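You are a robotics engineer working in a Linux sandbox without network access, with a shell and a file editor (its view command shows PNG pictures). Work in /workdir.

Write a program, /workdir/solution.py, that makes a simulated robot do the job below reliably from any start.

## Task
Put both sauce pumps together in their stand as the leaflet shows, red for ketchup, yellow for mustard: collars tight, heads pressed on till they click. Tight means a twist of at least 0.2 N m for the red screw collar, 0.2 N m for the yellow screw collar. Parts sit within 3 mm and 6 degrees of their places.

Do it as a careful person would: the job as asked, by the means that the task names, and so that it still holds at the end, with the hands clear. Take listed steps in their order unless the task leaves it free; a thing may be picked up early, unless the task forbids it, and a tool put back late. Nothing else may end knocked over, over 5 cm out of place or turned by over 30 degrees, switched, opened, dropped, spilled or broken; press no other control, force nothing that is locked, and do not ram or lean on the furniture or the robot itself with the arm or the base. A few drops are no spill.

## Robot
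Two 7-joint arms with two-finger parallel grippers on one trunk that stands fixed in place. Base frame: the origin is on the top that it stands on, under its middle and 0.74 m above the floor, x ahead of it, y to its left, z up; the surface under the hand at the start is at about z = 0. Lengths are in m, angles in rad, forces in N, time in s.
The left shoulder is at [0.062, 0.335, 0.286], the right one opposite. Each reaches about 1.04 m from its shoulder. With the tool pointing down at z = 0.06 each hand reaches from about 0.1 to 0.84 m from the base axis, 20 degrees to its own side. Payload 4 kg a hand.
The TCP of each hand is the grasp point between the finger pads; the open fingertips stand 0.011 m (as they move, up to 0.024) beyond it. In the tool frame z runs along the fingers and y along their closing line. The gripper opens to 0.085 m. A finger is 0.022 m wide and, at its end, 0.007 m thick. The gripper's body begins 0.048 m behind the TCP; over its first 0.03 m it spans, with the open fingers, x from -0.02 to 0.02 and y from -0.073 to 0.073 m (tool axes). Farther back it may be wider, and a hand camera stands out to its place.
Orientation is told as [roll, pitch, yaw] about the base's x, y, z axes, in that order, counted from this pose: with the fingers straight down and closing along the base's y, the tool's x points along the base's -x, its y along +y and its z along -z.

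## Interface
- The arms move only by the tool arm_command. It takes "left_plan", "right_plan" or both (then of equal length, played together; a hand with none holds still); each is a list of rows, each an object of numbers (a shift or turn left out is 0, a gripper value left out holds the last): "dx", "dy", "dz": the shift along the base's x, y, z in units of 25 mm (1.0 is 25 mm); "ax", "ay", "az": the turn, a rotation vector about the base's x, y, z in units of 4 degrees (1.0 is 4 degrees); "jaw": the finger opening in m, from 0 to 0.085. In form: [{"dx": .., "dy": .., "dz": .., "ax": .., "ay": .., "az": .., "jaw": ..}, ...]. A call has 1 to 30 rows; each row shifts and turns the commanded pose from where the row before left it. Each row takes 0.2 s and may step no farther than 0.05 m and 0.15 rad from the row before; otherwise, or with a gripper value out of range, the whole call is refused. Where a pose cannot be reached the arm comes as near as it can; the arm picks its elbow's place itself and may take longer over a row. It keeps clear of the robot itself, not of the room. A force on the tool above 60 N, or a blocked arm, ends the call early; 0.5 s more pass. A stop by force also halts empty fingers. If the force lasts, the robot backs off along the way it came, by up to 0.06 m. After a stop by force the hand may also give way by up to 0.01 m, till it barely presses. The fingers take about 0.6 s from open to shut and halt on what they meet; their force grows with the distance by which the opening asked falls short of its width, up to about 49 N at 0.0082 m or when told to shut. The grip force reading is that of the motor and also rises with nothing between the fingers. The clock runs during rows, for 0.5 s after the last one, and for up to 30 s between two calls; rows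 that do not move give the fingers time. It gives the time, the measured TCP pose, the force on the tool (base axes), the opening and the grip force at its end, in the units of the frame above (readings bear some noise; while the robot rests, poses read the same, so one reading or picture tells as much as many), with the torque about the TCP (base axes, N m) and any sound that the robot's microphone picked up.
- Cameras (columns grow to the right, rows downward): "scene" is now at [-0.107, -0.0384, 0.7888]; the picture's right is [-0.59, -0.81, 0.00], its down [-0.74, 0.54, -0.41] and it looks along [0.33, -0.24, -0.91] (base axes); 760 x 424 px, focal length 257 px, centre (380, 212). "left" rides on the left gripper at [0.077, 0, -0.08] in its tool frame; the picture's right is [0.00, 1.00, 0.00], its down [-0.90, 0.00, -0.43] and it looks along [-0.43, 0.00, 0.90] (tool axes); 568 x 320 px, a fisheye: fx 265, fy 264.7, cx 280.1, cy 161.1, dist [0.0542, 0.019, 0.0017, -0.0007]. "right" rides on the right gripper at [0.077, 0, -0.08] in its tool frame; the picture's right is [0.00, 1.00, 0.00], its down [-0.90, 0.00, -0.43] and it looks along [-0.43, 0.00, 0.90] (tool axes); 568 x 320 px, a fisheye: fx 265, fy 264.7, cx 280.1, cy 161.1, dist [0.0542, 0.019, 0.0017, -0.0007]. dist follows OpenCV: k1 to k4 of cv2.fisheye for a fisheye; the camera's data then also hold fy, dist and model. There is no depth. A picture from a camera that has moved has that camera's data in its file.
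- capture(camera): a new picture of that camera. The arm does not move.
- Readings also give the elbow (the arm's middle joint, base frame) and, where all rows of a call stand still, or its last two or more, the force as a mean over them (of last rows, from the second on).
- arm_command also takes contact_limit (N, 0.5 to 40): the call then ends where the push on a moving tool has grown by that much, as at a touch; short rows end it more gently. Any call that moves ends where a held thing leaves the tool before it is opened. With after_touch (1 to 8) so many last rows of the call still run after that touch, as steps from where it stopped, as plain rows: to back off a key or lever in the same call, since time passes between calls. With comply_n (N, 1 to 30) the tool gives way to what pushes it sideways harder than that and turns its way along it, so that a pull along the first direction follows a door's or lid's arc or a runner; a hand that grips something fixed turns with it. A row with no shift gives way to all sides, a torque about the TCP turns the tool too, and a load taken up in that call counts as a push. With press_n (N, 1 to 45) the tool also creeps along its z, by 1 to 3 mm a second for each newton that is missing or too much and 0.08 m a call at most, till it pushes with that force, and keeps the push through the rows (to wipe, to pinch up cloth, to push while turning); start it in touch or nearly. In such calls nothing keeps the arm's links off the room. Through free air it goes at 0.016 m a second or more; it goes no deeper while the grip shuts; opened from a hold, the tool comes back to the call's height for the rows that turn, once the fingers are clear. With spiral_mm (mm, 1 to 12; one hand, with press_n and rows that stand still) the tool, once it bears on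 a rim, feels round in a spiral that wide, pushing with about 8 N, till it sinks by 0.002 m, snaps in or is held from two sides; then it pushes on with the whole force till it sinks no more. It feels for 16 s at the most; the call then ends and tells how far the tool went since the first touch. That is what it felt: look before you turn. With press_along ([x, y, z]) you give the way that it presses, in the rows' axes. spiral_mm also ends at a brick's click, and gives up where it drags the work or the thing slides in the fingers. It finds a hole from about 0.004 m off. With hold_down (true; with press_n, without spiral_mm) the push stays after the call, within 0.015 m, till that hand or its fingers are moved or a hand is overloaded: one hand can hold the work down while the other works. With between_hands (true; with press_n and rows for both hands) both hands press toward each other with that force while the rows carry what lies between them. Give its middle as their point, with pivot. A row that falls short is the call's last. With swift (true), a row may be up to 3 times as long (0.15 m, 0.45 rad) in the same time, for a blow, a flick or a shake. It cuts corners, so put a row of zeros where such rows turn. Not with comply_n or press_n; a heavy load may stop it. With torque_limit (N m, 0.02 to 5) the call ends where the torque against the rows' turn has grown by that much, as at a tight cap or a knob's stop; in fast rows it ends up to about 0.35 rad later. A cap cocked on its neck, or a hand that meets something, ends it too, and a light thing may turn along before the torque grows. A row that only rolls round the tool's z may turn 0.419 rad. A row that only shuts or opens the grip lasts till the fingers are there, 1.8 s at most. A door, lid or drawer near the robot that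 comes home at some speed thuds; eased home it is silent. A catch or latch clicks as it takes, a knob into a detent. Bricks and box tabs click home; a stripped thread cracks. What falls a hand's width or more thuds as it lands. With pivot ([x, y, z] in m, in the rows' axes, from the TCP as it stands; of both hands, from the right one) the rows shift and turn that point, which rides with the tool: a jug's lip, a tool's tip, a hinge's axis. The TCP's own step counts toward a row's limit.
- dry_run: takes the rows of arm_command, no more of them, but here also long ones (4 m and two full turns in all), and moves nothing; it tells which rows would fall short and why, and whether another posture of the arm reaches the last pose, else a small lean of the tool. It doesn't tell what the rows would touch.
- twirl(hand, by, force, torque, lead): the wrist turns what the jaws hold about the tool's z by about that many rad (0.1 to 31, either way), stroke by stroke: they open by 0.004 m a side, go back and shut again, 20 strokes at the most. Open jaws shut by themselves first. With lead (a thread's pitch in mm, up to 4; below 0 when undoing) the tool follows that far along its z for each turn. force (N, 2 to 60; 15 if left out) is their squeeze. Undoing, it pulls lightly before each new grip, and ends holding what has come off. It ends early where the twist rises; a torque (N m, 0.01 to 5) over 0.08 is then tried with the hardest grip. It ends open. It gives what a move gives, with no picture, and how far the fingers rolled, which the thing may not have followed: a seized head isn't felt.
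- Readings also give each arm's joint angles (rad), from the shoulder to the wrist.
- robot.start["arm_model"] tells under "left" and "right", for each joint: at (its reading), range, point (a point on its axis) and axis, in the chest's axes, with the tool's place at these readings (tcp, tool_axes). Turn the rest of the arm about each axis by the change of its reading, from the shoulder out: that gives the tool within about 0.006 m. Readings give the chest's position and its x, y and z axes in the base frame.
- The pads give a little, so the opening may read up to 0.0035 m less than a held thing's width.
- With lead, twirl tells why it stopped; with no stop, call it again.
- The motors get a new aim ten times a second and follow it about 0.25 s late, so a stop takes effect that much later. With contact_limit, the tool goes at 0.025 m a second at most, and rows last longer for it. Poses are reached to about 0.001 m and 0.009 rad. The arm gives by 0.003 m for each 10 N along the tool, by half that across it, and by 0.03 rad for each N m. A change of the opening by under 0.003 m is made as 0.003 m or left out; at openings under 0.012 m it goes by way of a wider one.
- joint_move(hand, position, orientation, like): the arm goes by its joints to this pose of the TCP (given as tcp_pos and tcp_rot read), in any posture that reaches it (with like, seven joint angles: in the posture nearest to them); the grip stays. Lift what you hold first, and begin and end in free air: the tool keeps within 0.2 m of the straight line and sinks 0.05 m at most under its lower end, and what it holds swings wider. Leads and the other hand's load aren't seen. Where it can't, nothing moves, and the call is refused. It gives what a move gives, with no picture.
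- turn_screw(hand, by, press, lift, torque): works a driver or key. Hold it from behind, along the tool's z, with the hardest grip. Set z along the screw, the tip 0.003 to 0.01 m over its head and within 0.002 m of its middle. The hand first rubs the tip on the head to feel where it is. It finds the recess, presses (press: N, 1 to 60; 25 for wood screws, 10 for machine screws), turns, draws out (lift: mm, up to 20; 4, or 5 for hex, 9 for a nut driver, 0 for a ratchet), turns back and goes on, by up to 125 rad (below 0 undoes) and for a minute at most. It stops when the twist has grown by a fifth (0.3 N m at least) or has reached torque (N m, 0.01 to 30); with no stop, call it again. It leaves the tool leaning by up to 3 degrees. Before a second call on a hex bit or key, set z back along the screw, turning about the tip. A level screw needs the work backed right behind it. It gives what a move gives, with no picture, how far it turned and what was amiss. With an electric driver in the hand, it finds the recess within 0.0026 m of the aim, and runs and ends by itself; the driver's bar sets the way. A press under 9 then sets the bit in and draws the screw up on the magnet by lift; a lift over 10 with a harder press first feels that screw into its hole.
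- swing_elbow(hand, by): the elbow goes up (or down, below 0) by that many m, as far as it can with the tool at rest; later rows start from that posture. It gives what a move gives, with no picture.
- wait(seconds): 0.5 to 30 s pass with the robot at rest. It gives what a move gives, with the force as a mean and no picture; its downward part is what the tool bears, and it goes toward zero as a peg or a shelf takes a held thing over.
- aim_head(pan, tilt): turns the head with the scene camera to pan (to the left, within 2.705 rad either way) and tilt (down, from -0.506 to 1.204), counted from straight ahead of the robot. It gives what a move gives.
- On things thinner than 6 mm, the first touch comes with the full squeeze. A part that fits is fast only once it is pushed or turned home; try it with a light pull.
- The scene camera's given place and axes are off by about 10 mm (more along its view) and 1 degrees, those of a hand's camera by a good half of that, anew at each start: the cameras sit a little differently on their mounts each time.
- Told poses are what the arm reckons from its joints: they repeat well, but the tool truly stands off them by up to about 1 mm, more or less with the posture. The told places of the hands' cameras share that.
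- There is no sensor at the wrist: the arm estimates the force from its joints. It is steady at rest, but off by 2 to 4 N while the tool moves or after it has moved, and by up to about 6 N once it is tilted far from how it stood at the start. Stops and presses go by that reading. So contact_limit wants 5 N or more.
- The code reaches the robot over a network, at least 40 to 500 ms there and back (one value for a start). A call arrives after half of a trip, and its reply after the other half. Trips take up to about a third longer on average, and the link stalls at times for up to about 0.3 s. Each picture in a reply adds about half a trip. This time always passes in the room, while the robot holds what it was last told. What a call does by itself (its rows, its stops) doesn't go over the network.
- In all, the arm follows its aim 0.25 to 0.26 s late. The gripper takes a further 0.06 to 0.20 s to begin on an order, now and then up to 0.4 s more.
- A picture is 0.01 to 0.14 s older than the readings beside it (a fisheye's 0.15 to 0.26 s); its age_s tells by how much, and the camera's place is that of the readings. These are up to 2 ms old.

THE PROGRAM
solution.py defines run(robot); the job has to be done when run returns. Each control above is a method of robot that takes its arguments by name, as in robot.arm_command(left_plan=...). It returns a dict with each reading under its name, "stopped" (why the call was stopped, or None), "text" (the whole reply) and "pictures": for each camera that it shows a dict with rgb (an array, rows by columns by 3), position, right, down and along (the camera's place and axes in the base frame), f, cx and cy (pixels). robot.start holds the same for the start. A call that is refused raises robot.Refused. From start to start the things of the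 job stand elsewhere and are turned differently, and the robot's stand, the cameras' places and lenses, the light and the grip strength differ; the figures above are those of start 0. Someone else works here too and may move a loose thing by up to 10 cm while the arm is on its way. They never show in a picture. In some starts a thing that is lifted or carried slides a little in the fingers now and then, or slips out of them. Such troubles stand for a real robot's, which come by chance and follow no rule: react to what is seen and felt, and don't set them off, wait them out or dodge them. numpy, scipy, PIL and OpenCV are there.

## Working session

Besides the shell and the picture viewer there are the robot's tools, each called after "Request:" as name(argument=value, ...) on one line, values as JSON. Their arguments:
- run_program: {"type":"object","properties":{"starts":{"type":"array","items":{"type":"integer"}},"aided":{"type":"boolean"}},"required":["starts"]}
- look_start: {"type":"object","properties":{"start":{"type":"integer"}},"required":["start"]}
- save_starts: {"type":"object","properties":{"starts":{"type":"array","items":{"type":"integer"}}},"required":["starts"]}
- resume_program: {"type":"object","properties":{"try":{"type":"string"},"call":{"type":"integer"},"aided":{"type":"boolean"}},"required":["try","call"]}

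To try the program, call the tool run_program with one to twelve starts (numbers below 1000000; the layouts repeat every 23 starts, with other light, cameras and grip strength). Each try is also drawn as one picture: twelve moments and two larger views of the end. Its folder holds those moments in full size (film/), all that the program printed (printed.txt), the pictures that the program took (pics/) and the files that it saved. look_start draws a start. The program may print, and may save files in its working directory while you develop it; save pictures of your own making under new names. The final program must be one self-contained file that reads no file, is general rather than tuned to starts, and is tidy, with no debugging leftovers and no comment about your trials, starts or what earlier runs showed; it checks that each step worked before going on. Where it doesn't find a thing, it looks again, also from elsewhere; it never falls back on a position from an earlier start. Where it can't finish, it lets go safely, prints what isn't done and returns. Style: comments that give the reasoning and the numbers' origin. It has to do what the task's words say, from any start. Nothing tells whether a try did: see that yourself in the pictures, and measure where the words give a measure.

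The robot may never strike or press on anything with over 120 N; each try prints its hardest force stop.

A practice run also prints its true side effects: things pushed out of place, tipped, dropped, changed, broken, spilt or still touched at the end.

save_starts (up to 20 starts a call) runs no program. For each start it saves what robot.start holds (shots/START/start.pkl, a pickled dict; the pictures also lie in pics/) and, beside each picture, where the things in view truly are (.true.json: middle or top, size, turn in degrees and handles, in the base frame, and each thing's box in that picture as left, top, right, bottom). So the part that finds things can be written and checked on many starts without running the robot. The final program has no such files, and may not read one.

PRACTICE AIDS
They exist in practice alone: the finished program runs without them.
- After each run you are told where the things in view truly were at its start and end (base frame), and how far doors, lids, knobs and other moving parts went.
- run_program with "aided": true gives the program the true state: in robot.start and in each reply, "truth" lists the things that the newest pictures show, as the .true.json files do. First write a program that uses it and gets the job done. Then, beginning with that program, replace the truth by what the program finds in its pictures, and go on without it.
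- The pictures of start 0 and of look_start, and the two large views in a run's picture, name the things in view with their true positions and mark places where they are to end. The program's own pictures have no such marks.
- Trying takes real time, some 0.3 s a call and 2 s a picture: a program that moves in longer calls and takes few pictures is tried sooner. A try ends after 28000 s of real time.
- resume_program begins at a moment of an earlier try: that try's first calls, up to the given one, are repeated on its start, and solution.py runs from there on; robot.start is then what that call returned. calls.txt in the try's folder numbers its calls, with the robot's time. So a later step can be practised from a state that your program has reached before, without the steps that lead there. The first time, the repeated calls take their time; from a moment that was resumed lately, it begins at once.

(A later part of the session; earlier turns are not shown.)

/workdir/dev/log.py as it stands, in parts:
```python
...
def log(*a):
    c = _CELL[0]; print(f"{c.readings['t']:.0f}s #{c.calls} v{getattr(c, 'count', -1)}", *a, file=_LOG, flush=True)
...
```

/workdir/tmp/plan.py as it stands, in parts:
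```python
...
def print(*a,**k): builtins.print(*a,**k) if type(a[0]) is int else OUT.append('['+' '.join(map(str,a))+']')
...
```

```bash
cd /workdir && cat src/60_hand.py; cat src/70_counter.py
```

```text
# ---------------------------------------------------------------- moving

TRAVEL_ROOM = 0.02  # kept round the arm and its load on free moves
BLIND_HEIGHT = 0.28  # the leaflet's easel, the tallest thing on the counter, is 0.265 m high


class Trouble(Exception):
    """Something didn't go as planned; the caller looks again and tries anew."""


def row(start, end):
    """The row of arm_command that leads from one pose to another."""
    step = np.r_[(end.p - start.p) / 0.025, turn_vector(end.R @ start.R.T) / (4 * DEG)]
    return dict(zip(("dx", "dy", "dz", "ax", "ay", "az"), step.tolist()))


def midway(a, b):
    """A posture about halfway between two. It shuns a stretched wrist, where a pose doesn't settle the joints."""
    return max((a + share * (b - a) for share in (0.5, 0.33, 0.67)), key=lambda q: min(abs(q[5]), 0.4))


class Cell:
    """The robot and what it knows of its surroundings."""

    def __init__(self, robot):
        self.robot, self.readings, self.heard = robot, robot.start, ""
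        self.things = []
        self.floor = BLIND_HEIGHT  # nothing goes lower till the counter has been surveyed
        self.hands = [Hand(self, name) for name in HANDS]
        self.setbacks, self.rng = 0, np.random.default_rng(0)

    def waver(self, n):
        """Random costs that grow with the setbacks in a step, so that what has failed is tried another way."""
        return self.rng.uniform(0, min(3 * self.setbacks, 12), n)

    def call(self, name, **arguments):
        try:
            reply = getattr(self.robot, name)(**arguments)
        except self.robot.Refused as refusal:
            raise Trouble(f"{name} was refused: {refusal}") from None
        if "left_tcp_pos" in reply:
            self.readings = reply
        self.heard += str(reply.get("heard", ""))
        return reply

    def photograph(self, camera):
        self.call("wait", seconds=0.6)  # the arm settles, and a fisheye's picture is up to 0.26 s old
        bulk = []
        for hand in self.hands:
            bulk += [placed(gripper(hand.gap), hand.pose),
                     hand.arm.link_balls(hand.joints)[0, :None if hand.camera is not camera else -4],
                     [[*hand.arm.shoulder[:2], z, 0.048] for z in np.arange(0.04, 0.3, 0.03)]]
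        return View(self.call("capture", camera=camera.name)["pictures"][camera.name], camera, np.vstack(bulk))


class Hand:
    """One arm with its gripper and camera."""

    def __init__(self, cell, name):
        self.cell, self.name, self.arm = cell, name, Arm(cell.readings, name)
        self.camera = Camera(name)
        self.aim = self.pose  # rows count from the commanded pose, which is not told
        self.load, self.hold, self.width = None, None, 0.0  # the thing in the fingers, its pose in the tool frame
        self.parked = False
        self.base = Thing(Kind("base", [cylinder(96, 0, 340)]), Pose(self.arm.shoulder * [1, 1, 0]))

    # ---- readings

    def read(self, key):
        return np.array(self.cell.readings[f"{self.name}_{key}"])

    @property
    def pose(self):
        return Pose(self.read("tcp_pos"), Rotation.from_euler("xyz", self.read("tcp_rot")).as_matrix() @ TOOL_DOWN)

    @property
    def joints(self):
        return self.read("joint angles")

    @property
    def gap(self):
        return float(self.read("finger_gap").clip(0, OPEN))

    @property
    def other(self):
        return self.cell.hands[self.cell.hands[0] is self]

    def remoteness(self, point):
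        """How ill this hand suits for looking at a point, in metres; an arm that is out already is nearer."""
        return np.linalg.norm(self.arm.shoulder - point) + 0.15 * self.parked

    def look(self):
        return self.cell.photograph(self.camera)

    # ---- room

    def bulk(self, q):
        """The arm in this posture as an obstacle for the other one."""
        p, _, joints, _ = self.arm.forward(q)
        knots = np.vstack([joints[0, [1, 3, 5]], p]) / MM
        return Thing(Kind("arm", [rod(width, a - 30 * unit(b - a), b + 30 * unit(b - a))
                                  for width, a, b in zip((140, 130, 220), knots, knots[1:])]))

    def obstacles(self):
        return [MAST, self.other.base, self.other.bulk(self.other.joints), *self.cell.things]

    def tool_balls(self):
        """The gripper and its load as spheres in the tool frame."""
        return np.vstack([gripper(self.gap), *([self.load.at(self.hold).balls] if self.load else [])])

    @property
    def sag(self):
        """How far the gripper or its load reaches below the TCP."""
        return -(self.tool_balls() @ np.r_[self.pose.R[2], -1]).min()

    def room(self, q, balls, obstacles, floor=None):
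        """For each posture the room round the links and round these spheres, which ride with the tool."""
        p, R, joints, _ = self.arm.forward(q)
        links, tool = self.arm.link_balls(q)[:, 3:], carried(balls, p, R)
        floor = self.cell.floor if floor is None else floor
        room = clearance(np.hstack([links[:, 9:], tool]), [self.base, *obstacles], floor)
        room = np.minimum(room, clearance(links[:, :9], obstacles))
        shoulder, upper_arm = joints[:, 1:2], joints[:, 3:4] - joints[:, 1:2]
        offset = tool[..., :3] - shoulder
        share = ((offset * upper_arm).sum(-1) / (upper_arm ** 2).sum(-1)).clip(0, 1)
        to_upper_arm = np.linalg.norm(offset - share[..., None] * upper_arm, axis=-1) - tool[..., 3] - 0.07
        return np.minimum(room, to_upper_arm.min(1))

    # ---- free moves, by the joints

    def route(self, goal):
        """Postures that lead to the goal along clear straight lines in joint space: direct, or by a detour."""
        start, balls, obstacles = self.joints, self.tool_balls(), self.obstacles()
        ends = np.array([start, goal])
        ends_p, ends_room = self.arm.forward(ends)[0], self.room(ends, balls, obstacles)

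        def clear(a, b):
            path = np.linspace(a, b, int(np.abs(b - a).max() / 0.03) + 2)
            # An end that is tight itself asks for less, but the room has to grow away from it.
            away = np.linalg.norm(self.arm.forward(path)[0][:, None] - ends_p, axis=2)
            needed = np.minimum((ends_room - 0.003 + 0.1 * away).min(1), TRAVEL_ROOM)
            return (self.room(path, balls, obstacles) >= needed).all()

        def shifted(q, by):
            pose = self.arm.pose(q)
            return self.arm.solve(pose.p[None] + by, pose.R[None], q[None], 6)[0][0]

        def detours():
            yield []
            for away in (*np.outer((0.05, 0.1, 0.18, 0.28), EZ), (0.12, 0, 0.1), (0.25, 0, 0.1)):
                a, b = shifted(start, away), shifted(goal, away)
                yield from ([a], [b], [shifted((start + goal) / 2, away)], [a, b])
            # Two trees of clear ways grow from the ends till they meet.
            rng, trees = self.cell.rng, ([[start]], [[goal]])
            for k in range(5000):
                mine, theirs = trees[k % 2], trees[1 - k % 2]
                aim = start + rng.random() * (goal - start) + rng.normal(0, rng.uniform(0.3, 1), 7)
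                aim = aim.clip(self.arm.low, self.arm.high)
                way = min(mine, key=lambda way: np.linalg.norm(way[-1] - aim))
                q = way[-1] + (aim - way[-1]) * min(1, rng.uniform(0.1, 0.7) / np.abs(aim - way[-1]).max())
                if clear(way[-1], q):
                    mine.append(way + [q])
                    rest = min(theirs, key=lambda way: np.linalg.norm(way[-1] - q))
                    if clear(q, rest[-1]):
                        yield (way + [q] + rest[::-1])[::-1 if k % 2 else 1][1:-1]

        for vias in detours():
            knots = [start, *vias, goal]
            if all(clear(a, b) for a, b in zip(knots, knots[1:])):
                for k in range(len(knots) - 2, 0, -1):
                    if clear(knots[k - 1], knots[k + 1]):
                        del knots[k]
                return [q for a, b in zip(knots, knots[1:]) for q in self._legs(a, b)]
        raise Trouble(f"no clear way for the {self.name} arm")

    def _legs(self, a, b):
        """Split a line till joint_move has no reason to leave it: it wants 0.2 m of bow and 0.05 m of sag at most."""
        p = self.arm.forward(np.linspace(a, b, 11))[0]
        bow = np.linalg.norm(p - np.linspace(p[0], p[-1], 11), axis=1).max()
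        if bow < 0.14 and p[:, 2].min() > p[[0, -1], 2].min() - 0.03:
            return [b]
        return self._legs(a, midway(a, b)) + self._legs(midway(a, b), b)

    def travel(self, goal, pose=None):
        """Go to a posture; `pose` is the exact pose that it stands for."""
        legs, splits = self.route(goal), 0
        self.parked = False
        while legs:
            aim = pose if pose is not None and len(legs) == 1 else self.arm.pose(legs[0])
            try:
                reply = self.cell.call("joint_move", hand=self.name, position=aim.p.tolist(), like=legs[0].tolist(),
                                       orientation=roll_pitch_yaw(aim.R @ TOOL_DOWN))
            except Trouble:  # the robot finds no way of its own for so long a leg
                if splits == 3:
                    self.cell.setbacks += 1
                    raise
                legs, splits = [midway(self.joints, legs[0]), *legs], splits + 1
                continue
            self.aim = self.pose if reply["stopped"] else aim
            self.check_load()
            if reply["stopped"]:
                raise Trouble(f"the {self.name} arm was stopped: {reply['stopped']}")
            del legs[0]

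    def best_of(self, poses, extra_costs):
        """Of these poses the one that is cheapest to reach with room round it, as (posture, pose)."""
        extra_costs = extra_costs + self.cell.waver(len(poses))
        spanned = [i for i, pose in enumerate(poses) if self.arm.spans(pose)]
        options = [(cost + extra_costs[i], i, q)
                   for i, found in zip(spanned, self.arm.postures([poses[i] for i in spanned], self.joints, 6))
                   for cost, q in found]
        balls, obstacles = self.tool_balls(), self.obstacles()
        for _, i, q in sorted(options, key=lambda option: option[0]):
            if self.room(q[None], balls, obstacles)[0] >= TRAVEL_ROOM:
                return q, poses[i]
        raise Trouble(f"the {self.name} arm reaches none of the poses")

    def parking(self):
        """A posture high up and turned out to the arm's own side, with the elbow back, out of the other arm's way."""
        if self.parked:
            return self.joints
        heading = np.sign(self.arm.shoulder[1]) * 55 * DEG
        spot = self.arm.shoulder + turn(heading * EZ) @ [0.42, 0, 0.16]
        poses = [Pose(spot, turn(heading * EZ) @ turn(-lean * EY) @ turn(yaw * EZ) @ TOOL_DOWN)
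                 for lean in (0, 30 * DEG) for yaw in np.arange(8) * 45 * DEG]
        costs, postures = map(np.array, zip(*itertools.chain(*self.arm.postures(poses, self.joints, 6))))
        elbows = self.arm.forward(postures)[2][:, 3]
        return postures[np.argmin(costs + 20 * elbows[:, 0])]

    def park(self):
        if not self.parked:
            self.travel(self.parking())
            self.parked = True

    # ---- straight moves and the fingers

    def rows(self, rows, **guard):
        reply = self.cell.call("arm_command", **{f"{self.name}_plan": rows}, **guard)
        self.check_load()
        return reply

    def dropped(self):
        return self.gap < max(self.width - 0.004, self.width / 2)

    def check_load(self):
        if self.load and self.dropped():
            raise Trouble(f"the {self.load} slipped out of the fingers")

    def glide(self, pose, speed=0.1, jaw=None, **guard):
        """A straight move. Returns whether it got to its end; a stop that no guard asked for is trouble."""
        start = self.aim
        far, angle = start.apart(pose)
        n = min(int(max(far / (0.2 * speed), angle / 0.1)) + 1, 30)  # a row lasts 0.2 s
        rows = [row(start, start.towards(pose, 1 / n))] * n
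        self.aim = pose
        stopped = self.rows(rows + ([] if jaw is None else [{"jaw": float(jaw)}]), **guard)["stopped"]
        if stopped:  # a touch leaves the command on the line, as far along as the tool got; other stops, at the tool
            share = (self.pose.p - start.p) @ (pose.p - start.p) / max(far, MM) ** 2
            self.aim = start.towards(pose, share) if "row's line" in stopped else self.pose
            if not guard:
                raise Trouble(f"the {self.name} arm was stopped: {stopped}")
        return not stopped

    def push(self, force, rows=({},) * 3, **feeling):
        """Creep straight down till the tool pushes with this force; keep it up through the rows, unless stopped."""
        for k in range(0, len(rows), 30):
            if self.rows(list(rows[k:k + 30]), press_n=force, press_along=[0, 0, -1], **feeling)["stopped"]:
                break
        self.aim = self.pose

    def line_up(self, point, play=0.0):
        """Sideways, till the tool is within `play` of the upright line through a point."""
        way = (point - self.pose.p) * [1, 1, 0]
        if np.linalg.norm(way) > play + 0.0006:
            self.glide(self.aim.shifted(way - play * unit(way)), 0.01)

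    def settle(self, pose):
        """Go to a pose and make up for what the arm falls short by: its aims lie on a 1 mm grid, and its joints stick.

        Later moves count from where the tool then is, so they keep the correction.
        """
        self.glide(pose, 0.03)
        far, angle = pose.apart(self.pose)
        if far > 0.003 or angle > 1.5 * DEG:  # a stop has left the command elsewhere than reckoned
            self.aim = self.pose
            self.glide(pose, 0.03)
        for _ in range(2):
            error = pose.p - self.pose.p
            if np.hypot(*error[:2]) > 0.0006:
                self.glide(self.aim.shifted(0.8 * error * [1, 1, 0]))
        self.aim = Pose(self.pose.p, self.aim.R)

    def jaw(self, gap):
        if gap == 0 or abs(gap - self.gap) > 0.002:
            self.rows([{"jaw": float(min(gap, OPEN))}])


def camera_pose(target, direction, distance, roll=0.0):
    """The tool pose whose camera looks at the target along `direction`. At roll 0 it rides on the far side."""
    level = unit(direction * [1, 1, 0])
    down = turn(roll * direction) @ unit(np.cross(direction, np.cross(-level - EZ, direction)))
    return Pose(target - distance * direction, np.transpose([np.cross(down, direction), down, direction])) \
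        @ CAMERA.inverse()


def slant(heading, off_vertical):
    """A direction that points down, leaning toward a heading."""
    return turn(heading * EZ) @ [np.sin(off_vertical), 0, -np.cos(off_vertical)]


# ---------------------------------------------------------------- keeping track of what is on the counter

REACH = np.array([(-0.1, -0.8), (1.2, 0.8)])  # the corners of what the two arms can reach
TRAVEL_HEIGHT = 0.125  # over the tallest loose part: a barrel that stands on a board
MOUNT_SPREAD = np.r_[5 * MM, 5 * MM, 10 * MM, [0.6 * DEG] * 3]  # how far a hand camera sits off its told pose
FOUND, FAINT = 0.3, 0.15  # the share of its edges that bears a thing out, and the share that is worth a closer look
# More is asked where other things pass for it: a straight edge for a long white part, a collar for a head, and from
# afar any glitter for a spring.
SURE = 0.43
# The survey's pictures, from 0.43 m up: (heading from the shoulder toward the other arm, distance, slant).
SWEEP = ((-24, 0.72, 15), (3, 0.8, 20), (27, 0.82, 20), (50, 0.68, 15), (70, 0.42, 12),
         (40, 0.36, 3), (5, 0.36, 3), (-35, 0.36, 3))
# Large things are looked for first, so that their edges aren't taken for small ones.
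SEARCH_ORDER = (("leaflet",), ("stand", "board", "jar", "lid"), ("head", "barrel"), ("collar", "plunger"),
                ("spring", "ball"))


class Counter:
    """Finds the things. Each is either in cell.things, in a hand, or in `lost` with its last pose as a hint."""

    def __init__(self, cell):
        self.cell, self.sweeps = cell, 0
        self.lost = [Thing(LEAFLET), Thing(STAND)]
        for sauce in SAUCES:
            self.lost += [Thing(BOARDS[0], None, "blue"), Thing(JAR), Thing(BARREL), Thing(BALL),
                          Thing(SPRING, None, "wire")]
            self.lost += [Thing(kind, None, sauce) for kind in (LID, PLUNGER, COLLAR, HEAD)]
        self.hinted = []  # the lost things that have not yet been looked for round their hints
        self.mirages = []  # (kind, point) where a closer look showed nothing
        self.hull = None  # the area between the points on which things stood at first
        self.touched = set()  # what the fingers have closed on, or tried to
        self.pumps = {sauce: {} for sauce in SAUCES}  # the parts that are in place, by kind

    def others(self, *things):
        return [thing for thing in self.cell.things if thing not in things]

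    def movable(self):
        """The boards, and the parts that are not yet in place."""
        built = [part for pump in self.pumps.values() for part in pump.values()]
        return [thing for thing in self.others(*built) if thing.kind not in (STAND, LEAFLET)]

    def lose(self, thing):
        self.cell.things = self.others(thing)
        self.lost.append(thing)
        self.hinted.append(thing)

    # ---- taking pictures

    def sweep(self):
        """Pictures of the whole counter from both hands; each sweep from a little elsewhere."""
        views, shift = [], (0, 11, -9, 5)[self.sweeps % 4]
        self.sweeps += 1
        for hand in self.cell.hands:
            hand.other.park()
            for heading, distance, lean in SWEEP:
                heading = -np.sign(hand.arm.shoulder[1]) * (heading + shift) * DEG
                target = hand.arm.shoulder * [1, 1, 0] + turn(heading * EZ) @ EX * distance
                changes = np.array(list(itertools.product((0, 10, -10), (0, -20, 20))))
                poses = [camera_pose(target, slant(heading, angle), 0.43 / np.cos(angle), roll)
                         for angle, roll in (changes + (lean, 0)) * DEG]
                with contextlib.suppress(Trouble):  # the pictures overlap, so one may be left out
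                    hand.travel(*hand.best_of(poses, np.abs(changes) @ (0.6, 0.25)))
                    views.append(hand.look())
        return views

    def look_round(self, hand, point, count, distance=0.26, slants=(35, 20), seen=(), subject=()):
        """Pictures of a point from directions well apart, till there are `count` with those already seen."""
        hand.other.park()
        if not hand.load:
            hand.jaw(OPEN)
        views, hiding = list(seen), [thing for thing in self.others(*subject) if thing.distance(point) > 0.005]
        directions = [(slant(heading * DEG, lean * DEG), 2 * k)
                      for k, lean in enumerate(slants) for heading in range(0, 360, 30)]
        directions = [(direction, cost + 50 * any(thing.crossed(point, point - distance * direction) > 0
                                                  for thing in [MAST, *hiding])) for direction, cost in directions]
        for _ in range(count + 3):
            if len(views) >= count:
                break
            options = []
            for direction, cost in directions:
                nearest = min((np.arccos(direction @ unit(point - view.pose.p) - 1e-9) for view in views), default=1)
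                if nearest > 0.5 * slants[0] * DEG:
                    poses = [camera_pose(point, direction, distance, roll * DEG) for roll in range(0, 360, 60)]
                    options += [(pose, cost + 4 * pose.axis[2] - 12 * min(nearest, 0.75)) for pose in poses]
            with contextlib.suppress(Trouble):
                hand.travel(*hand.best_of([pose for pose, _ in options], [cost for _, cost in options]))
                views.append(hand.look())
        return views

    # ---- finding

    def calibrate(self, views):
        """A first correction of both hand cameras, from the things that their colours give away."""
        cameras = [hand.camera for hand in self.cell.hands]
        for camera in cameras:
            balance(camera, views)
        for view in views:
            view.develop()
        leaflet = Chart(views, *REACH, [MAST], 0.006).guesses(Thing(LEAFLET), Pose(), 1)
        chart = Chart(views, *REACH, [MAST, *leaflet], 0.006)
        marks = chart.guesses(Thing(Kind("plate", BOARDS[0].solids[:1], 2), None, "blue"), Pose(), 2)
        marks += [guess for sauce in SAUCES for guess in chart.guesses(Thing(LID, None, sauce), Pose(), 1)]
        self.refine(marks, spread(10, 0.1, 0.1, 8), views, leaflet, (12, 8, 6, 4, 3, 2), MOUNT_SPREAD)

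    def refine(self, things, slack, views, others, reaches, mount_slack):
        fit([([thing], slack) for thing in things], views, others, reaches,
            {hand.camera: mount_slack for hand in self.cell.hands})
        for view in views:
            view.develop()

    def gather(self, views, low, high, follow_up=True):
        """Look for the lost things in these views of a patch of the counter. Faint signs of them become hints."""
        for names in SEARCH_ORDER:
            wanted = [thing for thing in self.lost if thing.kind.name in names]
            chart = wanted and Chart(views, low, high, [MAST, *self.cell.things])
            for _, name in sorted({(names.index(thing.kind.name), str(thing)) for thing in wanted}):
                alike, known = [thing for thing in wanted if str(thing) == name], [MAST, *self.cell.things]
                # A steel ball mirrors the board, so it hardly shows; but it is kept on the board's tee.
                likely = tees(known) if name == "ball" and not set(alike) <= self.touched else ()
                found = [(share, seen) for share, seen in identify(chart, alike[0], known, len(alike) + 1, likely)
                         if not any(kind is seen.kind and np.linalg.norm(seen.middle - point) < 0.015 and share < 0.5
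                                    for kind, point in self.mirages)]
                for share, seen in found[:len(alike)]:
                    thing = min(alike, key=lambda thing: np.linalg.norm(thing.middle - seen.middle))
                    alike.remove(thing)
                    doubtful = seen.kind in (JAR, BARREL, HEAD) or seen.kind is SPRING and follow_up
                    if share >= (SURE if doubtful else FOUND):
                        thing.kind, thing.pose = seen.kind, seen.pose
                        self.lost.remove(thing)
                        self.cell.things.append(thing)
                    elif share >= FAINT and follow_up:
                        thing.pose = seen.pose
                        self.hinted.append(thing)

    def survey(self):
        """Find all things, and with them how the cameras truly sit. Returns the stand."""
        for hand in self.cell.hands:
            hand.glide(hand.aim.shifted(max(BLIND_HEIGHT + 0.05 - hand.pose.p[2], 0) * EZ))
        views = self.sweep()
        self.calibrate(views)
        self.gather(views, *REACH)
        if any(thing.kind.radius > 0.05 for thing in self.lost):  # only with these known can the hands go lower
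            self.gather(self.sweep(), *REACH)
        stand = next((thing for thing in self.cell.things if thing.kind is STAND), None)
        if stand is None:
            raise Trouble("the stand was not found")
        self.cell.floor = TRAVEL_HEIGHT
        # Near pictures with the tool turned all ways tell a camera's shift from its tilt.
        for hand in self.cell.hands[::-1]:
            views += self.look_round(hand, stand.middle, 4, 0.27, subject=[stand])
        flat = [thing for thing in self.cell.things
                if thing.kind in (STAND, *BOARDS, JAR, LID) and thing.pose.tilt < DEG]
        self.refine(flat, spread(3, 0.1, 0.1, 2), views, self.others(*flat), (4, 3, 2, 1.5, 1.5), MOUNT_SPREAD / 2)
        for thing in self.others(*flat):
            if thing.kind is not LEAFLET:
                thing.pose = measure(thing, views, self.others(thing), (3, 2, 1.5))[0].pose
        self.search_nearby()
        self.hull = Delaunay(np.vstack([thing.skin[thing.skin[:, 2] < 0.02, :2] for thing in self.cell.things]))
        return stand

    def search_nearby(self):
        """Look round the places where things were lost; someone moves a thing by 0.1 m at most."""
        unchecked = self.movable()
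        while self.hinted:
            thing, views = self.hinted[-1], []
            point = thing.middle * [1, 1, 0] + 0.02 * EZ
            for hand in sorted(self.cell.hands, key=lambda hand: hand.remoteness(point)):
                if thing in self.lost:
                    views += self.look_round(hand, point, 4, 0.33, (25, 38, 10))
                    near = [other for other in unchecked if np.linalg.norm(other.middle - point) < 0.25]
                    for stray in self.strays(near * (thing.kind is JAR), views):  # a falling jar pushes others aside
                        unchecked.remove(stray)
                        self.lose(stray)
                    self.gather(views, point - 0.3, point + 0.3, follow_up=False)
                    if thing not in self.lost and thing.kind is JAR and thing.pose.lies:  # its mouth shows only aslant
                        views += self.look_round(hand, thing.middle, 3, 0.28, (45, 30))
                        fits = [measure(way, views, self.others(thing)) for way in (thing, *fallen(thing))]
                        thing.pose = max(fits, key=lambda fitted: fitted[1])[0].pose
            if thing in self.lost:
                self.mirages.append((thing.kind, thing.middle))
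            self.hinted.remove(thing)

    def search_everywhere(self):
        self.gather(self.sweep(), *REACH)
        self.search_nearby()

    # ---- checking

    def review(self, thing, views):
        """Refit a loose thing to new pictures. Returns False if they speak against its being there."""
        fitted, share, n = measure(thing, views, self.others(thing))
        before, n_before = support(thing, views, self.others(thing))
        if share >= max(FOUND, before - 0.1) and n >= 12:
            if thing.kind is SPRING:  # the ends of a coil are slanted, so one picture misplaces it by up to 3 mm
                return np.linalg.norm(fitted.middle - thing.middle) < 0.0045
            thing.pose = fitted.pose
        return max(share, before) >= FOUND or n_before < 12

    def strays(self, things, views):
        """Those of the things that these pictures should show clearly, and don't."""
        scores = [(thing, *support(thing, views, self.others(thing))) for thing in things]
        return [thing for thing, share, n in scores
                if n >= 15 * (1 + len(views)) and share < 0.2 and not self.review(thing, views)]

    def is_safe(self, point, shift):
        """Whether a shift keeps a point away from the counter's edges: between things, or else toward them."""
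        goal = (point + shift)[:2]
        before, after = cdist([point[:2], goal], self.hull.points).mean(1)
        return self.hull.find_simplex(goal) >= 0 or after <= before

    def free_spots(self, part, near, hand):
        """Clear places on the counter that suit a hand, the best first. Between things there is sure to be counter."""
        points = np.mgrid[0.1:0.9:0.02, -0.6:0.6:0.02, 0:1].reshape(3, -1).T
        for way in (EX, EY, -EX, -EY):
            points = points[self.hull.find_simplex((points + 0.03 * way)[:, :2]) >= 0]
        footprint = np.linalg.norm((part.kind.skin - part.kind.middle)[:, :2], axis=1).max()
        room = np.min([thing.distance(points + z * EZ)
                       for thing in [MAST, *self.others(part)] for z in (0.005, 0.05, 0.1)], 0)
        room -= part.kind.radius if part.kind is BARREL else footprint  # a barrel is laid down
        stretch = np.abs(np.linalg.norm((points - hand.arm.shoulder)[:, :2], axis=1) - 0.48)  # off the middle of reach
        cost = np.linalg.norm(points - near, axis=1) + 4 * (stretch - 0.15).clip(0) - 6 * room.clip(None, 0.055)
        spots = [part.middle * [1, 1, 0]]  # the new ones keep away from where it was, and from each other
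        for point in points[np.argsort(cost)][room[np.argsort(cost)] > 0.005]:
            if len(spots) < 4 and all(np.linalg.norm(point - other) > 0.07 for other in spots):
                spots.append(point)
        return spots[1:]
```

```bash
cd /workdir && cat dev/log.py; cat dev/final.py; ls runs | tail -15; grep -n "inspect" runs/032_start234/log.txt | tail -8
```

```text
# dev only: a log of what the program believes, beside the truth when the run is aided
import time as _time
_LOG = open('log.txt', 'w'); _TRUTH = {}; _CELL = []
def _v(x, k=1000, d=1): return '[' + ' '.join(f'{a:.{d}f}' for a in np.ravel(x) * k) + ']'
def log(*a):
    c = _CELL[0]; print(f"{c.readings['t']:.0f}s #{c.calls} v{getattr(c, 'count', -1)}", *a, file=_LOG, flush=True)
_call = Cell.call
def _logged_call(self, name, **k):
    if not _CELL: _CELL.append(self); self.calls = 0
    self.calls += 1
    try: r = _call(self, name, **k)
    except Trouble:
        if name == 'joint_move': log('    refused', k['hand'], 'from', _v(self.readings[k['hand'] + '_joint angles'], 1, 3), 'to', _v(k['like'], 1, 3), 'other', _v(self.readings[HANDS[k['hand'] == HANDS[0]] + '_joint angles'], 1, 3))
        raise
    if r.get('truth'): _TRUTH['now'] = r['truth']
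    if r.get('stopped') or r.get('heard'): log('   ', name, {a: b for a, b in k.items() if 'plan' not in a and a not in ('position', 'orientation', 'like')}, 'STOP', (lambda s: s[-32:] if 'as was asked' in s or 'asked for' in s else s[:400])(str(r.get('stopped')).split(';')[0]), 'HEARD', r.get('heard'), *[_v(r[h + '_contact_force'], 1) for h in HANDS if h + '_plan' in k or k.get('hand') == h])
    return r
Cell.call = _logged_call
def _true(part, pose=None):
    pose = pose or part.pose
    mid = pose([0, -.0305 if part.kind is HEAD else 0, part.kind.height / 2])
    c = [t for t in _TRUTH.get('now', []) if t['name'].split()[-1] == part.kind.name and (part.colour not in SAUCES or part.colour in t['name'])]
    if not c: return ''
    t = min(c, key=lambda t: np.linalg.norm(t['centre'] - mid))
    return f"err{_v(mid - t['centre'])} tilt {pose.tilt / DEG:.1f}/{t['tilt']}" + (f" yaw {pose.yaw / DEG:.1f}/{t['yaw']}" if part.kind.symmetry else '')
def _wrap(cls, name, after=None, before=None):
    f = getattr(cls, name)
    def g(*a, **k):
        s = before(*a, **k) if before else None
        r = f(*a, **k)
        if after: after(r, s, *a, **k)
        return r
    setattr(cls, name, g)
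def _six(P): return _v(P.p) + _v(turn_vector(P.R), 1 / DEG)
def _lean(v): return f'{np.arccos(np.clip(-v.tool.axis[2], -1, 1)) / DEG:.0f}'
_wrap(Counter, 'survey', lambda r, s, self: log('survey', 'stand', _six(r.pose), 'mounts', *[_six(h.camera.mount) for h in self.cell.hands], 'lost', *self.lost))
_wrap(Counter, 'gather', lambda r, s, self, *a, **k: log('gather', len(s), 'wanted; lost', *self.lost, *([f'| {t} {_v(t.middle, d=0)} {t.pose.tilt / DEG:.0f}' for t in s if t not in self.lost] if len(s) < 8 else [])), lambda self, *a, **k: list(self.lost))
def _rev(r, s, self, t, views):
    sh, n = support(t, views, self.others(t)); log('  review', t, r, f'{sh:.2f}/{n:.0f}', 'moved', _v(t.middle - s), _true(t))
_wrap(Counter, 'review', _rev, lambda self, t, v: t.middle)
_wrap(Job, 'step', None, lambda self, k, s: log('=====', s, k.name, f'cpu {_time.process_time():.0f}'))
_wrap(Job, 'take', lambda r, s, self, v: log(' taken, gap', _v(v.hand.gap)), lambda self, v: log(' take', v.part, v.hand.name, _v(v.part.middle, d=0), 'lean', _lean(v), f'cost {v.cost:.0f} grip {v.grip.cost:.0f} open {v.opening * 1000:.0f}'))
_wrap(Job, 'leave', None, lambda self, v: log(' leave', v.hand.load, 'at', v.place.host, _v(v.place.pose.p, d=0), 'lean', _lean(v), f'drop {v.drop * 1000:.0f}'))
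def _load(r, s, self, h, view):
    t = h.load.at(h.pose @ h.hold); sh, n = support(t, [view], self.cell.things)
    log('  load', f'{sh:.2f}/{n:.0f}', 'moved', _v(h.hold(t.kind.middle) - s(t.kind.middle)), _v(turn_vector(h.hold.R @ s.R.T), 1 / DEG), _true(t))
_wrap(Job, 'review_load', _load, lambda self, h, v: h.hold)
def _host(r, s, self, host, views, *part):
    sh, n = support(r, views, [*part, *self.counter.others(host, *part)])
    log('  host', r, f'{sh:.2f}/{n:.0f}', 'moved', _v(r.pose.p - host.pose.p), f'{(r.pose.yaw - host.pose.yaw) / DEG:.1f}', _true(r))
_wrap(Job, 'sight_host', _host)
_wrap(Job, 'lower', lambda r, s, self, h, goal, *a, **k: log('  lower', r, 'from', s, 'to', _v(h.pose.p - goal.p), 'F', _v(h.read('contact_force'), 1)), lambda self, h, goal, *a, **k: _v(h.pose.p - goal.p) + _v(turn_vector(h.pose.R @ goal.R.T), 1 / DEG) + ' M' + _v(h.read('moment'), 1, 2))
_wrap(Job, 'tip_in', lambda r, s, self, h, goal, *a, **k: log('  tip_in', r, 'to', _v(h.pose.p - goal.p), _v(turn_vector(h.pose.R @ goal.R.T), 1 / DEG), 'F', _v(h.read('contact_force'), 1), 'M', _v(h.read('moment'), 1, 2)))
_wrap(Hand, 'push', lambda r, s, h, f, *a, **k: log('   push', f, *k, s, 'moved', _v(h.pose.p - h._p0), 'F', _v(h.read('contact_force'), 1)), lambda h, f, *a, **k: (setattr(h, '_p0', h.pose.p), 'F' + _v(h.read('contact_force'), 1) + ' M' + _v(h.read('moment'), 1, 2))[1])
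_wrap(Job, 'inspect', lambda r, s, self, h, part, place, *a: log('  inspect', part, r and _six(r), r and _true(part, place.pose @ r)))
_wrap(Job, 'press', lambda h, s, self, head: log('  pressed', self.cell.heard))
_wrap(Job, 'over_pump', None, lambda self, part: log(' over_pump', part))
_wrap(Job, 'check_bore', lambda r, s, self, h, part, b: log('  in bore', part))
_wrap(Job, 'set_down', None, lambda self, h: log(' set_down', h.load))
_init = Trouble.__init__
def _trouble(self, *a):
    _init(self, *a)
    if _CELL: log('TROUBLE', *a)
Trouble.__init__ = _trouble
_wrap(Job, 'hand_over', lambda r, s, self, g: log('  handed over', _v(g.other.gap)), lambda self, g: log(' hand_over', g.load, 'from', g.name))
_wrap(Job, 'drag', lambda r, s, self, v, way: log('  dragged to', _v(v.part.middle, d=0)), lambda self, v, way: log(' drag', v.hand.name, _v(v.part.middle, d=0), 'mouth', _v(v.part.pose.axis, 1, 2), 'lean', _lean(v), 'by', _v(way[-1](v.tool.local(v.part.middle)) - v.part.middle, d=0), f'{turn_vector(way[-1].R @ way[0].R.T)[2] / DEG:.0f}'))
# final errors of all parts against the stand, from the last truths of aided runs
exec(open('dev/lib.py').read())
ST=pickle.load(open('tmp/stands.pkl','rb'))
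def stand_of(n):
    p,R=ST[n%23]; yaw=round(Pose(p,R).yaw/DEG/45)*45*DEG; T=turn(yaw*EZ)
    return Pose(T@(np.round(p@T/.05)*.05*[1,1,0]),T)
Z={'sauce jar':56,'jar lid':112.5,'pump barrel':70.5,'valve ball':73,'pump spring':89,'plunger':142,'screw collar':125,'pump head':178}
if __name__=='__main__':
  for d in sorted(glob.glob(f'runs/{sys.argv[1]}_*/')):
    n=int(d.split('start')[1][:-1]); S=stand_of(n); last={}
    for f in sorted(glob.glob(d+'v???.pkl'))[-40:]:
        for t in pickle.load(open(f,'rb'))['truth'] or []:
            k=[k for k in Z if t['name'].endswith(k)]
            q=S.local(t['centre'])*1000
            if k and abs(abs(q[0])-52)<12 and abs(q[1])<40: last[q[0]>0,k[0]]=(q-[np.sign(q[0])*52,-30.5*(k[0]=='pump head'),Z[k[0]]],t['tilt'],(t['yaw']-S.yaw/DEG+90)%180-90)
    for s in (False,True):
        print(n,'ry'[s],' '.join(f"{k.split()[-1][:3]}({e[0]:.1f} {e[1]:.1f} {e[2]:.0f}"+(f' t{t}' if t else '')+(f' y{y:.0f}' if k=='pump head' else '')+')' for k in ('sauce jar','jar lid','plunger','screw collar','pump head') if (s,k) in last for e,t,y in [last[s,k]]))
030_start230
030_start231
031_start221
032_start233
032_start234
032_start235
032_start236
032_start237
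032_start238
032_start239
032_start240
032_start241
032_start242
032_start243
032_start244
210:1130s #643 v139   inspect red collar [0.1 -1.1 -0.7][0.4 0.8 -61.4] 
216:1218s #663 v144   inspect red collar [-0.4 -0.1 -0.4][0.6 0.1 0.0] 
230:1278s #699 v152   inspect yellow collar [-0.2 0.3 0.1][0.2 0.1 80.3] 
236:1374s #720 v157   inspect yellow collar [0.8 0.1 -0.5][0.7 -0.3 0.0] 
253:1452s #765 v167   inspect red head [-0.4 1.0 -0.1][-0.2 0.2 -1.3] 
272:1548s #810 v177   inspect yellow head [0.8 -1.4 0.4][1.6 2.2 -1.7] 
276:1590s #836 v183   inspect yellow head [1.2 -0.9 0.1][1.6 1.8 0.5] 
280:1634s #862 v189   inspect yellow head [1.3 -0.7 0.3][1.6 1.7 0.3] 
```

```bash
cd /workdir && for d in runs/030_* runs/032_*; do for c in red yellow; do n=$(grep -c "inspect $c head" $d/log.txt); l=$(grep "inspect $c head" $d/log.txt | tail -1 | sed 's/.*inspect//'); echo "$(basename $d) n=$n $l"; done; done; ls runs/032_start234 | grep -v "^v" ; cat runs/032_start234/printed.txt | head
```

```text
030_start220 n=2  red head [0.1 -0.2 0.0][-0.0 1.9 0.4] 
030_start220 n=4  yellow head [-0.9 -0.4 -0.0][1.4 -1.2 0.3] 
030_start221 n=0 
030_start221 n=0 
030_start222 n=4  red head [-0.8 0.7 -0.7][-1.9 -0.1 0.1] 
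030_start222 n=2  yellow head [-0.2 0.7 -0.0][-1.1 0.3 0.2] 
030_start223 n=3  red head [0.2 1.6 1.4][-1.8 0.6 -0.1] 
030_start223 n=1  yellow head [0.7 0.8 1.4][-0.8 -1.5 1.1] 
030_start224 n=2  red head [0.0 0.7 -0.6][-1.1 1.3 -0.2] 
030_start224 n=3  yellow head [-0.3 0.9 -1.2][-1.7 -0.2 0.0] 
030_start225 n=2  red head [-0.0 1.0 -0.8][-1.3 0.1 -0.8] 
030_start225 n=2  yellow head [0.7 -0.8 -0.0][0.3 1.1 0.3] 
030_start226 n=4  red head [-1.4 -0.5 -0.3][1.0 -1.2 -0.5] 
030_start226 n=3  yellow head [0.9 1.0 -0.2][-1.7 -0.0 -0.2] 
030_start227 n=3  red head [1.4 0.5 -0.6][-0.1 1.1 -0.2] 
030_start227 n=1  yellow head [0.9 -0.1 -0.3][-0.4 -0.2 0.2] 
030_start228 n=2  red head [0.1 0.8 -0.5][-0.5 -0.2 -0.7] 
030_start228 n=3  yellow head [-0.7 0.9 -0.4][-1.0 -0.9 -0.6] 
030_start229 n=3  red head [-1.4 0.6 -0.2][-0.8 -0.1 0.6] 
030_start229 n=2  yellow head [-0.9 0.5 0.0][-0.6 0.3 0.1] 
030_start230 n=1  red head [0.6 -0.9 -0.2][-0.4 -1.3 0.5] 
030_start230 n=2  yellow head [0.1 1.0 0.3][0.0 -3.2 0.1] 
030_start231 n=2  red head [0.1 -0.1 -0.1][-0.9 -0.3 0.5] 
030_start231 n=2  yellow head [-0.4 -0.1 0.7][0.3 0.1 0.0] 
032_start233 n=1  red head [-0.6 0.0 -0.6][-0.8 1.0 -0.7] 
032_start233 n=1  yellow head [-0.0 0.2 -0.2][-0.2 -0.0 -0.1] 
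032_start234 n=1  red head [-0.4 1.0 -0.1][-0.2 0.2 -1.3] 
032_start234 n=3  yellow head [1.3 -0.7 0.3][1.6 1.7 0.3] 
032_start235 n=1  red head [-0.3 -0.0 -0.2][-1.2 0.4 -0.9] 
032_start235 n=3  yellow head [-0.5 1.3 -0.1][-1.6 -1.1 -0.1] 
032_start236 n=1  red head [0.0 -0.1 -0.3][-0.3 0.1 -0.5] 
032_start236 n=1  yellow head [-0.0 0.6 -0.4][-0.4 -0.0 0.7] 
032_start237 n=3  red head [-0.6 1.0 -0.5][-0.6 -0.5 -0.3] 
032_start237 n=3  yellow head [0.8 -0.6 -0.4][1.4 0.0 -0.7] 
032_start238 n=3  red head [-0.3 -1.0 -1.2][1.4 2.1 1.3] 
032_start238 n=1  yellow head [0.7 0.2 -0.0][-1.2 1.2 -0.0] 
032_start239 n=2  red head [0.7 0.5 -0.0][-1.2 2.2 0.3] 
032_start239 n=3  yellow head [1.2 0.2 -0.1][-0.2 2.2 -0.0] 
032_start240 n=1  red head [0.8 0.4 0.4][-1.2 0.1 -0.2] 
032_start240 n=4  yellow head [1.0 1.3 -0.1][-1.1 0.7 -0.2] 
032_start241 n=4  red head [-1.3 0.5 -0.7][-0.3 -1.5 -0.4] 
032_start241 n=3  yellow head [-0.4 0.5 -0.1][-1.0 -0.1 -0.4] 
032_start242 n=2  red head [-1.0 0.2 0.3][-1.0 -1.2 0.6] 
032_start242 n=1  yellow head [0.8 0.6 -0.3][-1.1 0.4 0.4] 
032_start243 n=1  red head [-0.2 0.8 -0.3][0.1 -0.6 0.1] 
032_start243 n=3  yellow head [-0.9 -0.8 0.1][1.9 -1.5 0.4] 
032_start244 n=1  red head [-0.6 -0.4 -0.5][-0.2 -0.2 -0.5] 
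032_start244 n=4  yellow head [-1.2 0.9 -0.1][-1.3 -1.5 0.6] 
calls.txt
film
film.png
log.txt
pics
printed.txt
solution.py
red pump: done
yellow pump: done
```

```bash
cd /workdir && python3 - <<'E'
import glob,re,collections
D=collections.defaultdict(list)
for f in sorted(glob.glob('runs/02[378]_*/log.txt')+glob.glob('runs/03[02]_*/log.txt')):
    cur=None
    for l in open(f):
        m=re.search(r' leave (.*) at (.*?) \[.* drop (\d+)',l)
        if m: cur=(m[1].split()[-1],m[2].split()[-1],m[3]!='0')
        m=re.search(r'lower (\w+) .* to \[(\S+) (\S+) (\S+)\]',l)
        if m: D[cur+(m[1],)].append((float(m[4]),f.split('/')[1]))
for k,v in sorted(D.items()):
    v.sort(); print(k,len(v),v[:3],v[-1])
E
```

```text
('ball', 'barrel', True, 'True') 117 [(-1.3, '028_start212'), (-1.2, '032_start234'), (-0.9, '027_start204')] (1.0, '028_start212')
('barrel', 'board', False, 'False') 1 [(23.7, '032_start239')] (23.7, '032_start239')
('barrel', 'board', False, 'True') 16 [(-6.2, '032_start239'), (-1.2, '023_start170'), (-0.1, '023_start171')] (0.8, '028_start216')
('barrel', 'lid', True, 'True') 117 [(-2.1, '027_start199'), (-2.1, '027_start200'), (-2.1, '028_start209')] (1.6, '027_start205')
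('collar', 'collar', False, 'True') 4 [(0.1, '027_start196'), (0.1, '030_start230'), (0.1, '032_start242')] (0.3, '028_start219')
('collar', 'plunger', False, 'False') 8 [(41.0, '030_start226'), (41.0, '030_start226'), (41.2, '030_start226')] (42.2, '030_start230')
('collar', 'plunger', False, 'True') 115 [(-5.2, '030_start223'), (-3.0, '027_start197'), (-3.0, '027_start200')] (2.0, '028_start219')
('head', 'head', False, 'True') 3 [(-0.0, '027_start203'), (0.7, '028_start215'), (1.4, '027_start201')] (1.4, '027_start201')
('head', 'plunger', False, 'True') 115 [(-1.0, '030_start223'), (-0.8, '032_start242'), (-0.7, '027_start198')] (5.3, '028_start214')
('jar', 'jar', False, 'True') 7 [(-0.6, '027_start204'), (-0.5, '030_start227'), (-0.3, '023_start170')] (1.6, '023_start169')
('lid', 'lid', False, 'True') 10 [(0.2, '030_start229'), (0.5, '023_start172'), (0.6, '030_start222')] (1.2, '027_start204')
('plunger', 'barrel', False, 'True') 115 [(-1.4, '027_start200'), (-1.2, '023_start170'), (-1.1, '028_start218')] (8.8, '032_start242')
('plunger', 'plunger', False, 'True') 6 [(-0.9, '027_start204'), (-0.4, '023_start171'), (-0.2, '030_start229')] (0.3, '027_start206')
('spring', 'barrel', True, 'False') 1 [(12.0, '027_start199')] (12.0, '027_start199')
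('spring', 'barrel', True, 'True') 115 [(-4.3, '027_start199'), (-2.5, '023_start172'), (-2.4, '032_start234')] (1.2, '032_start244')
('spring', 'spring', False, 'True') 2 [(-0.2, '030_start225'), (-0.0, '027_start202')] (-0.0, '027_start202')
```

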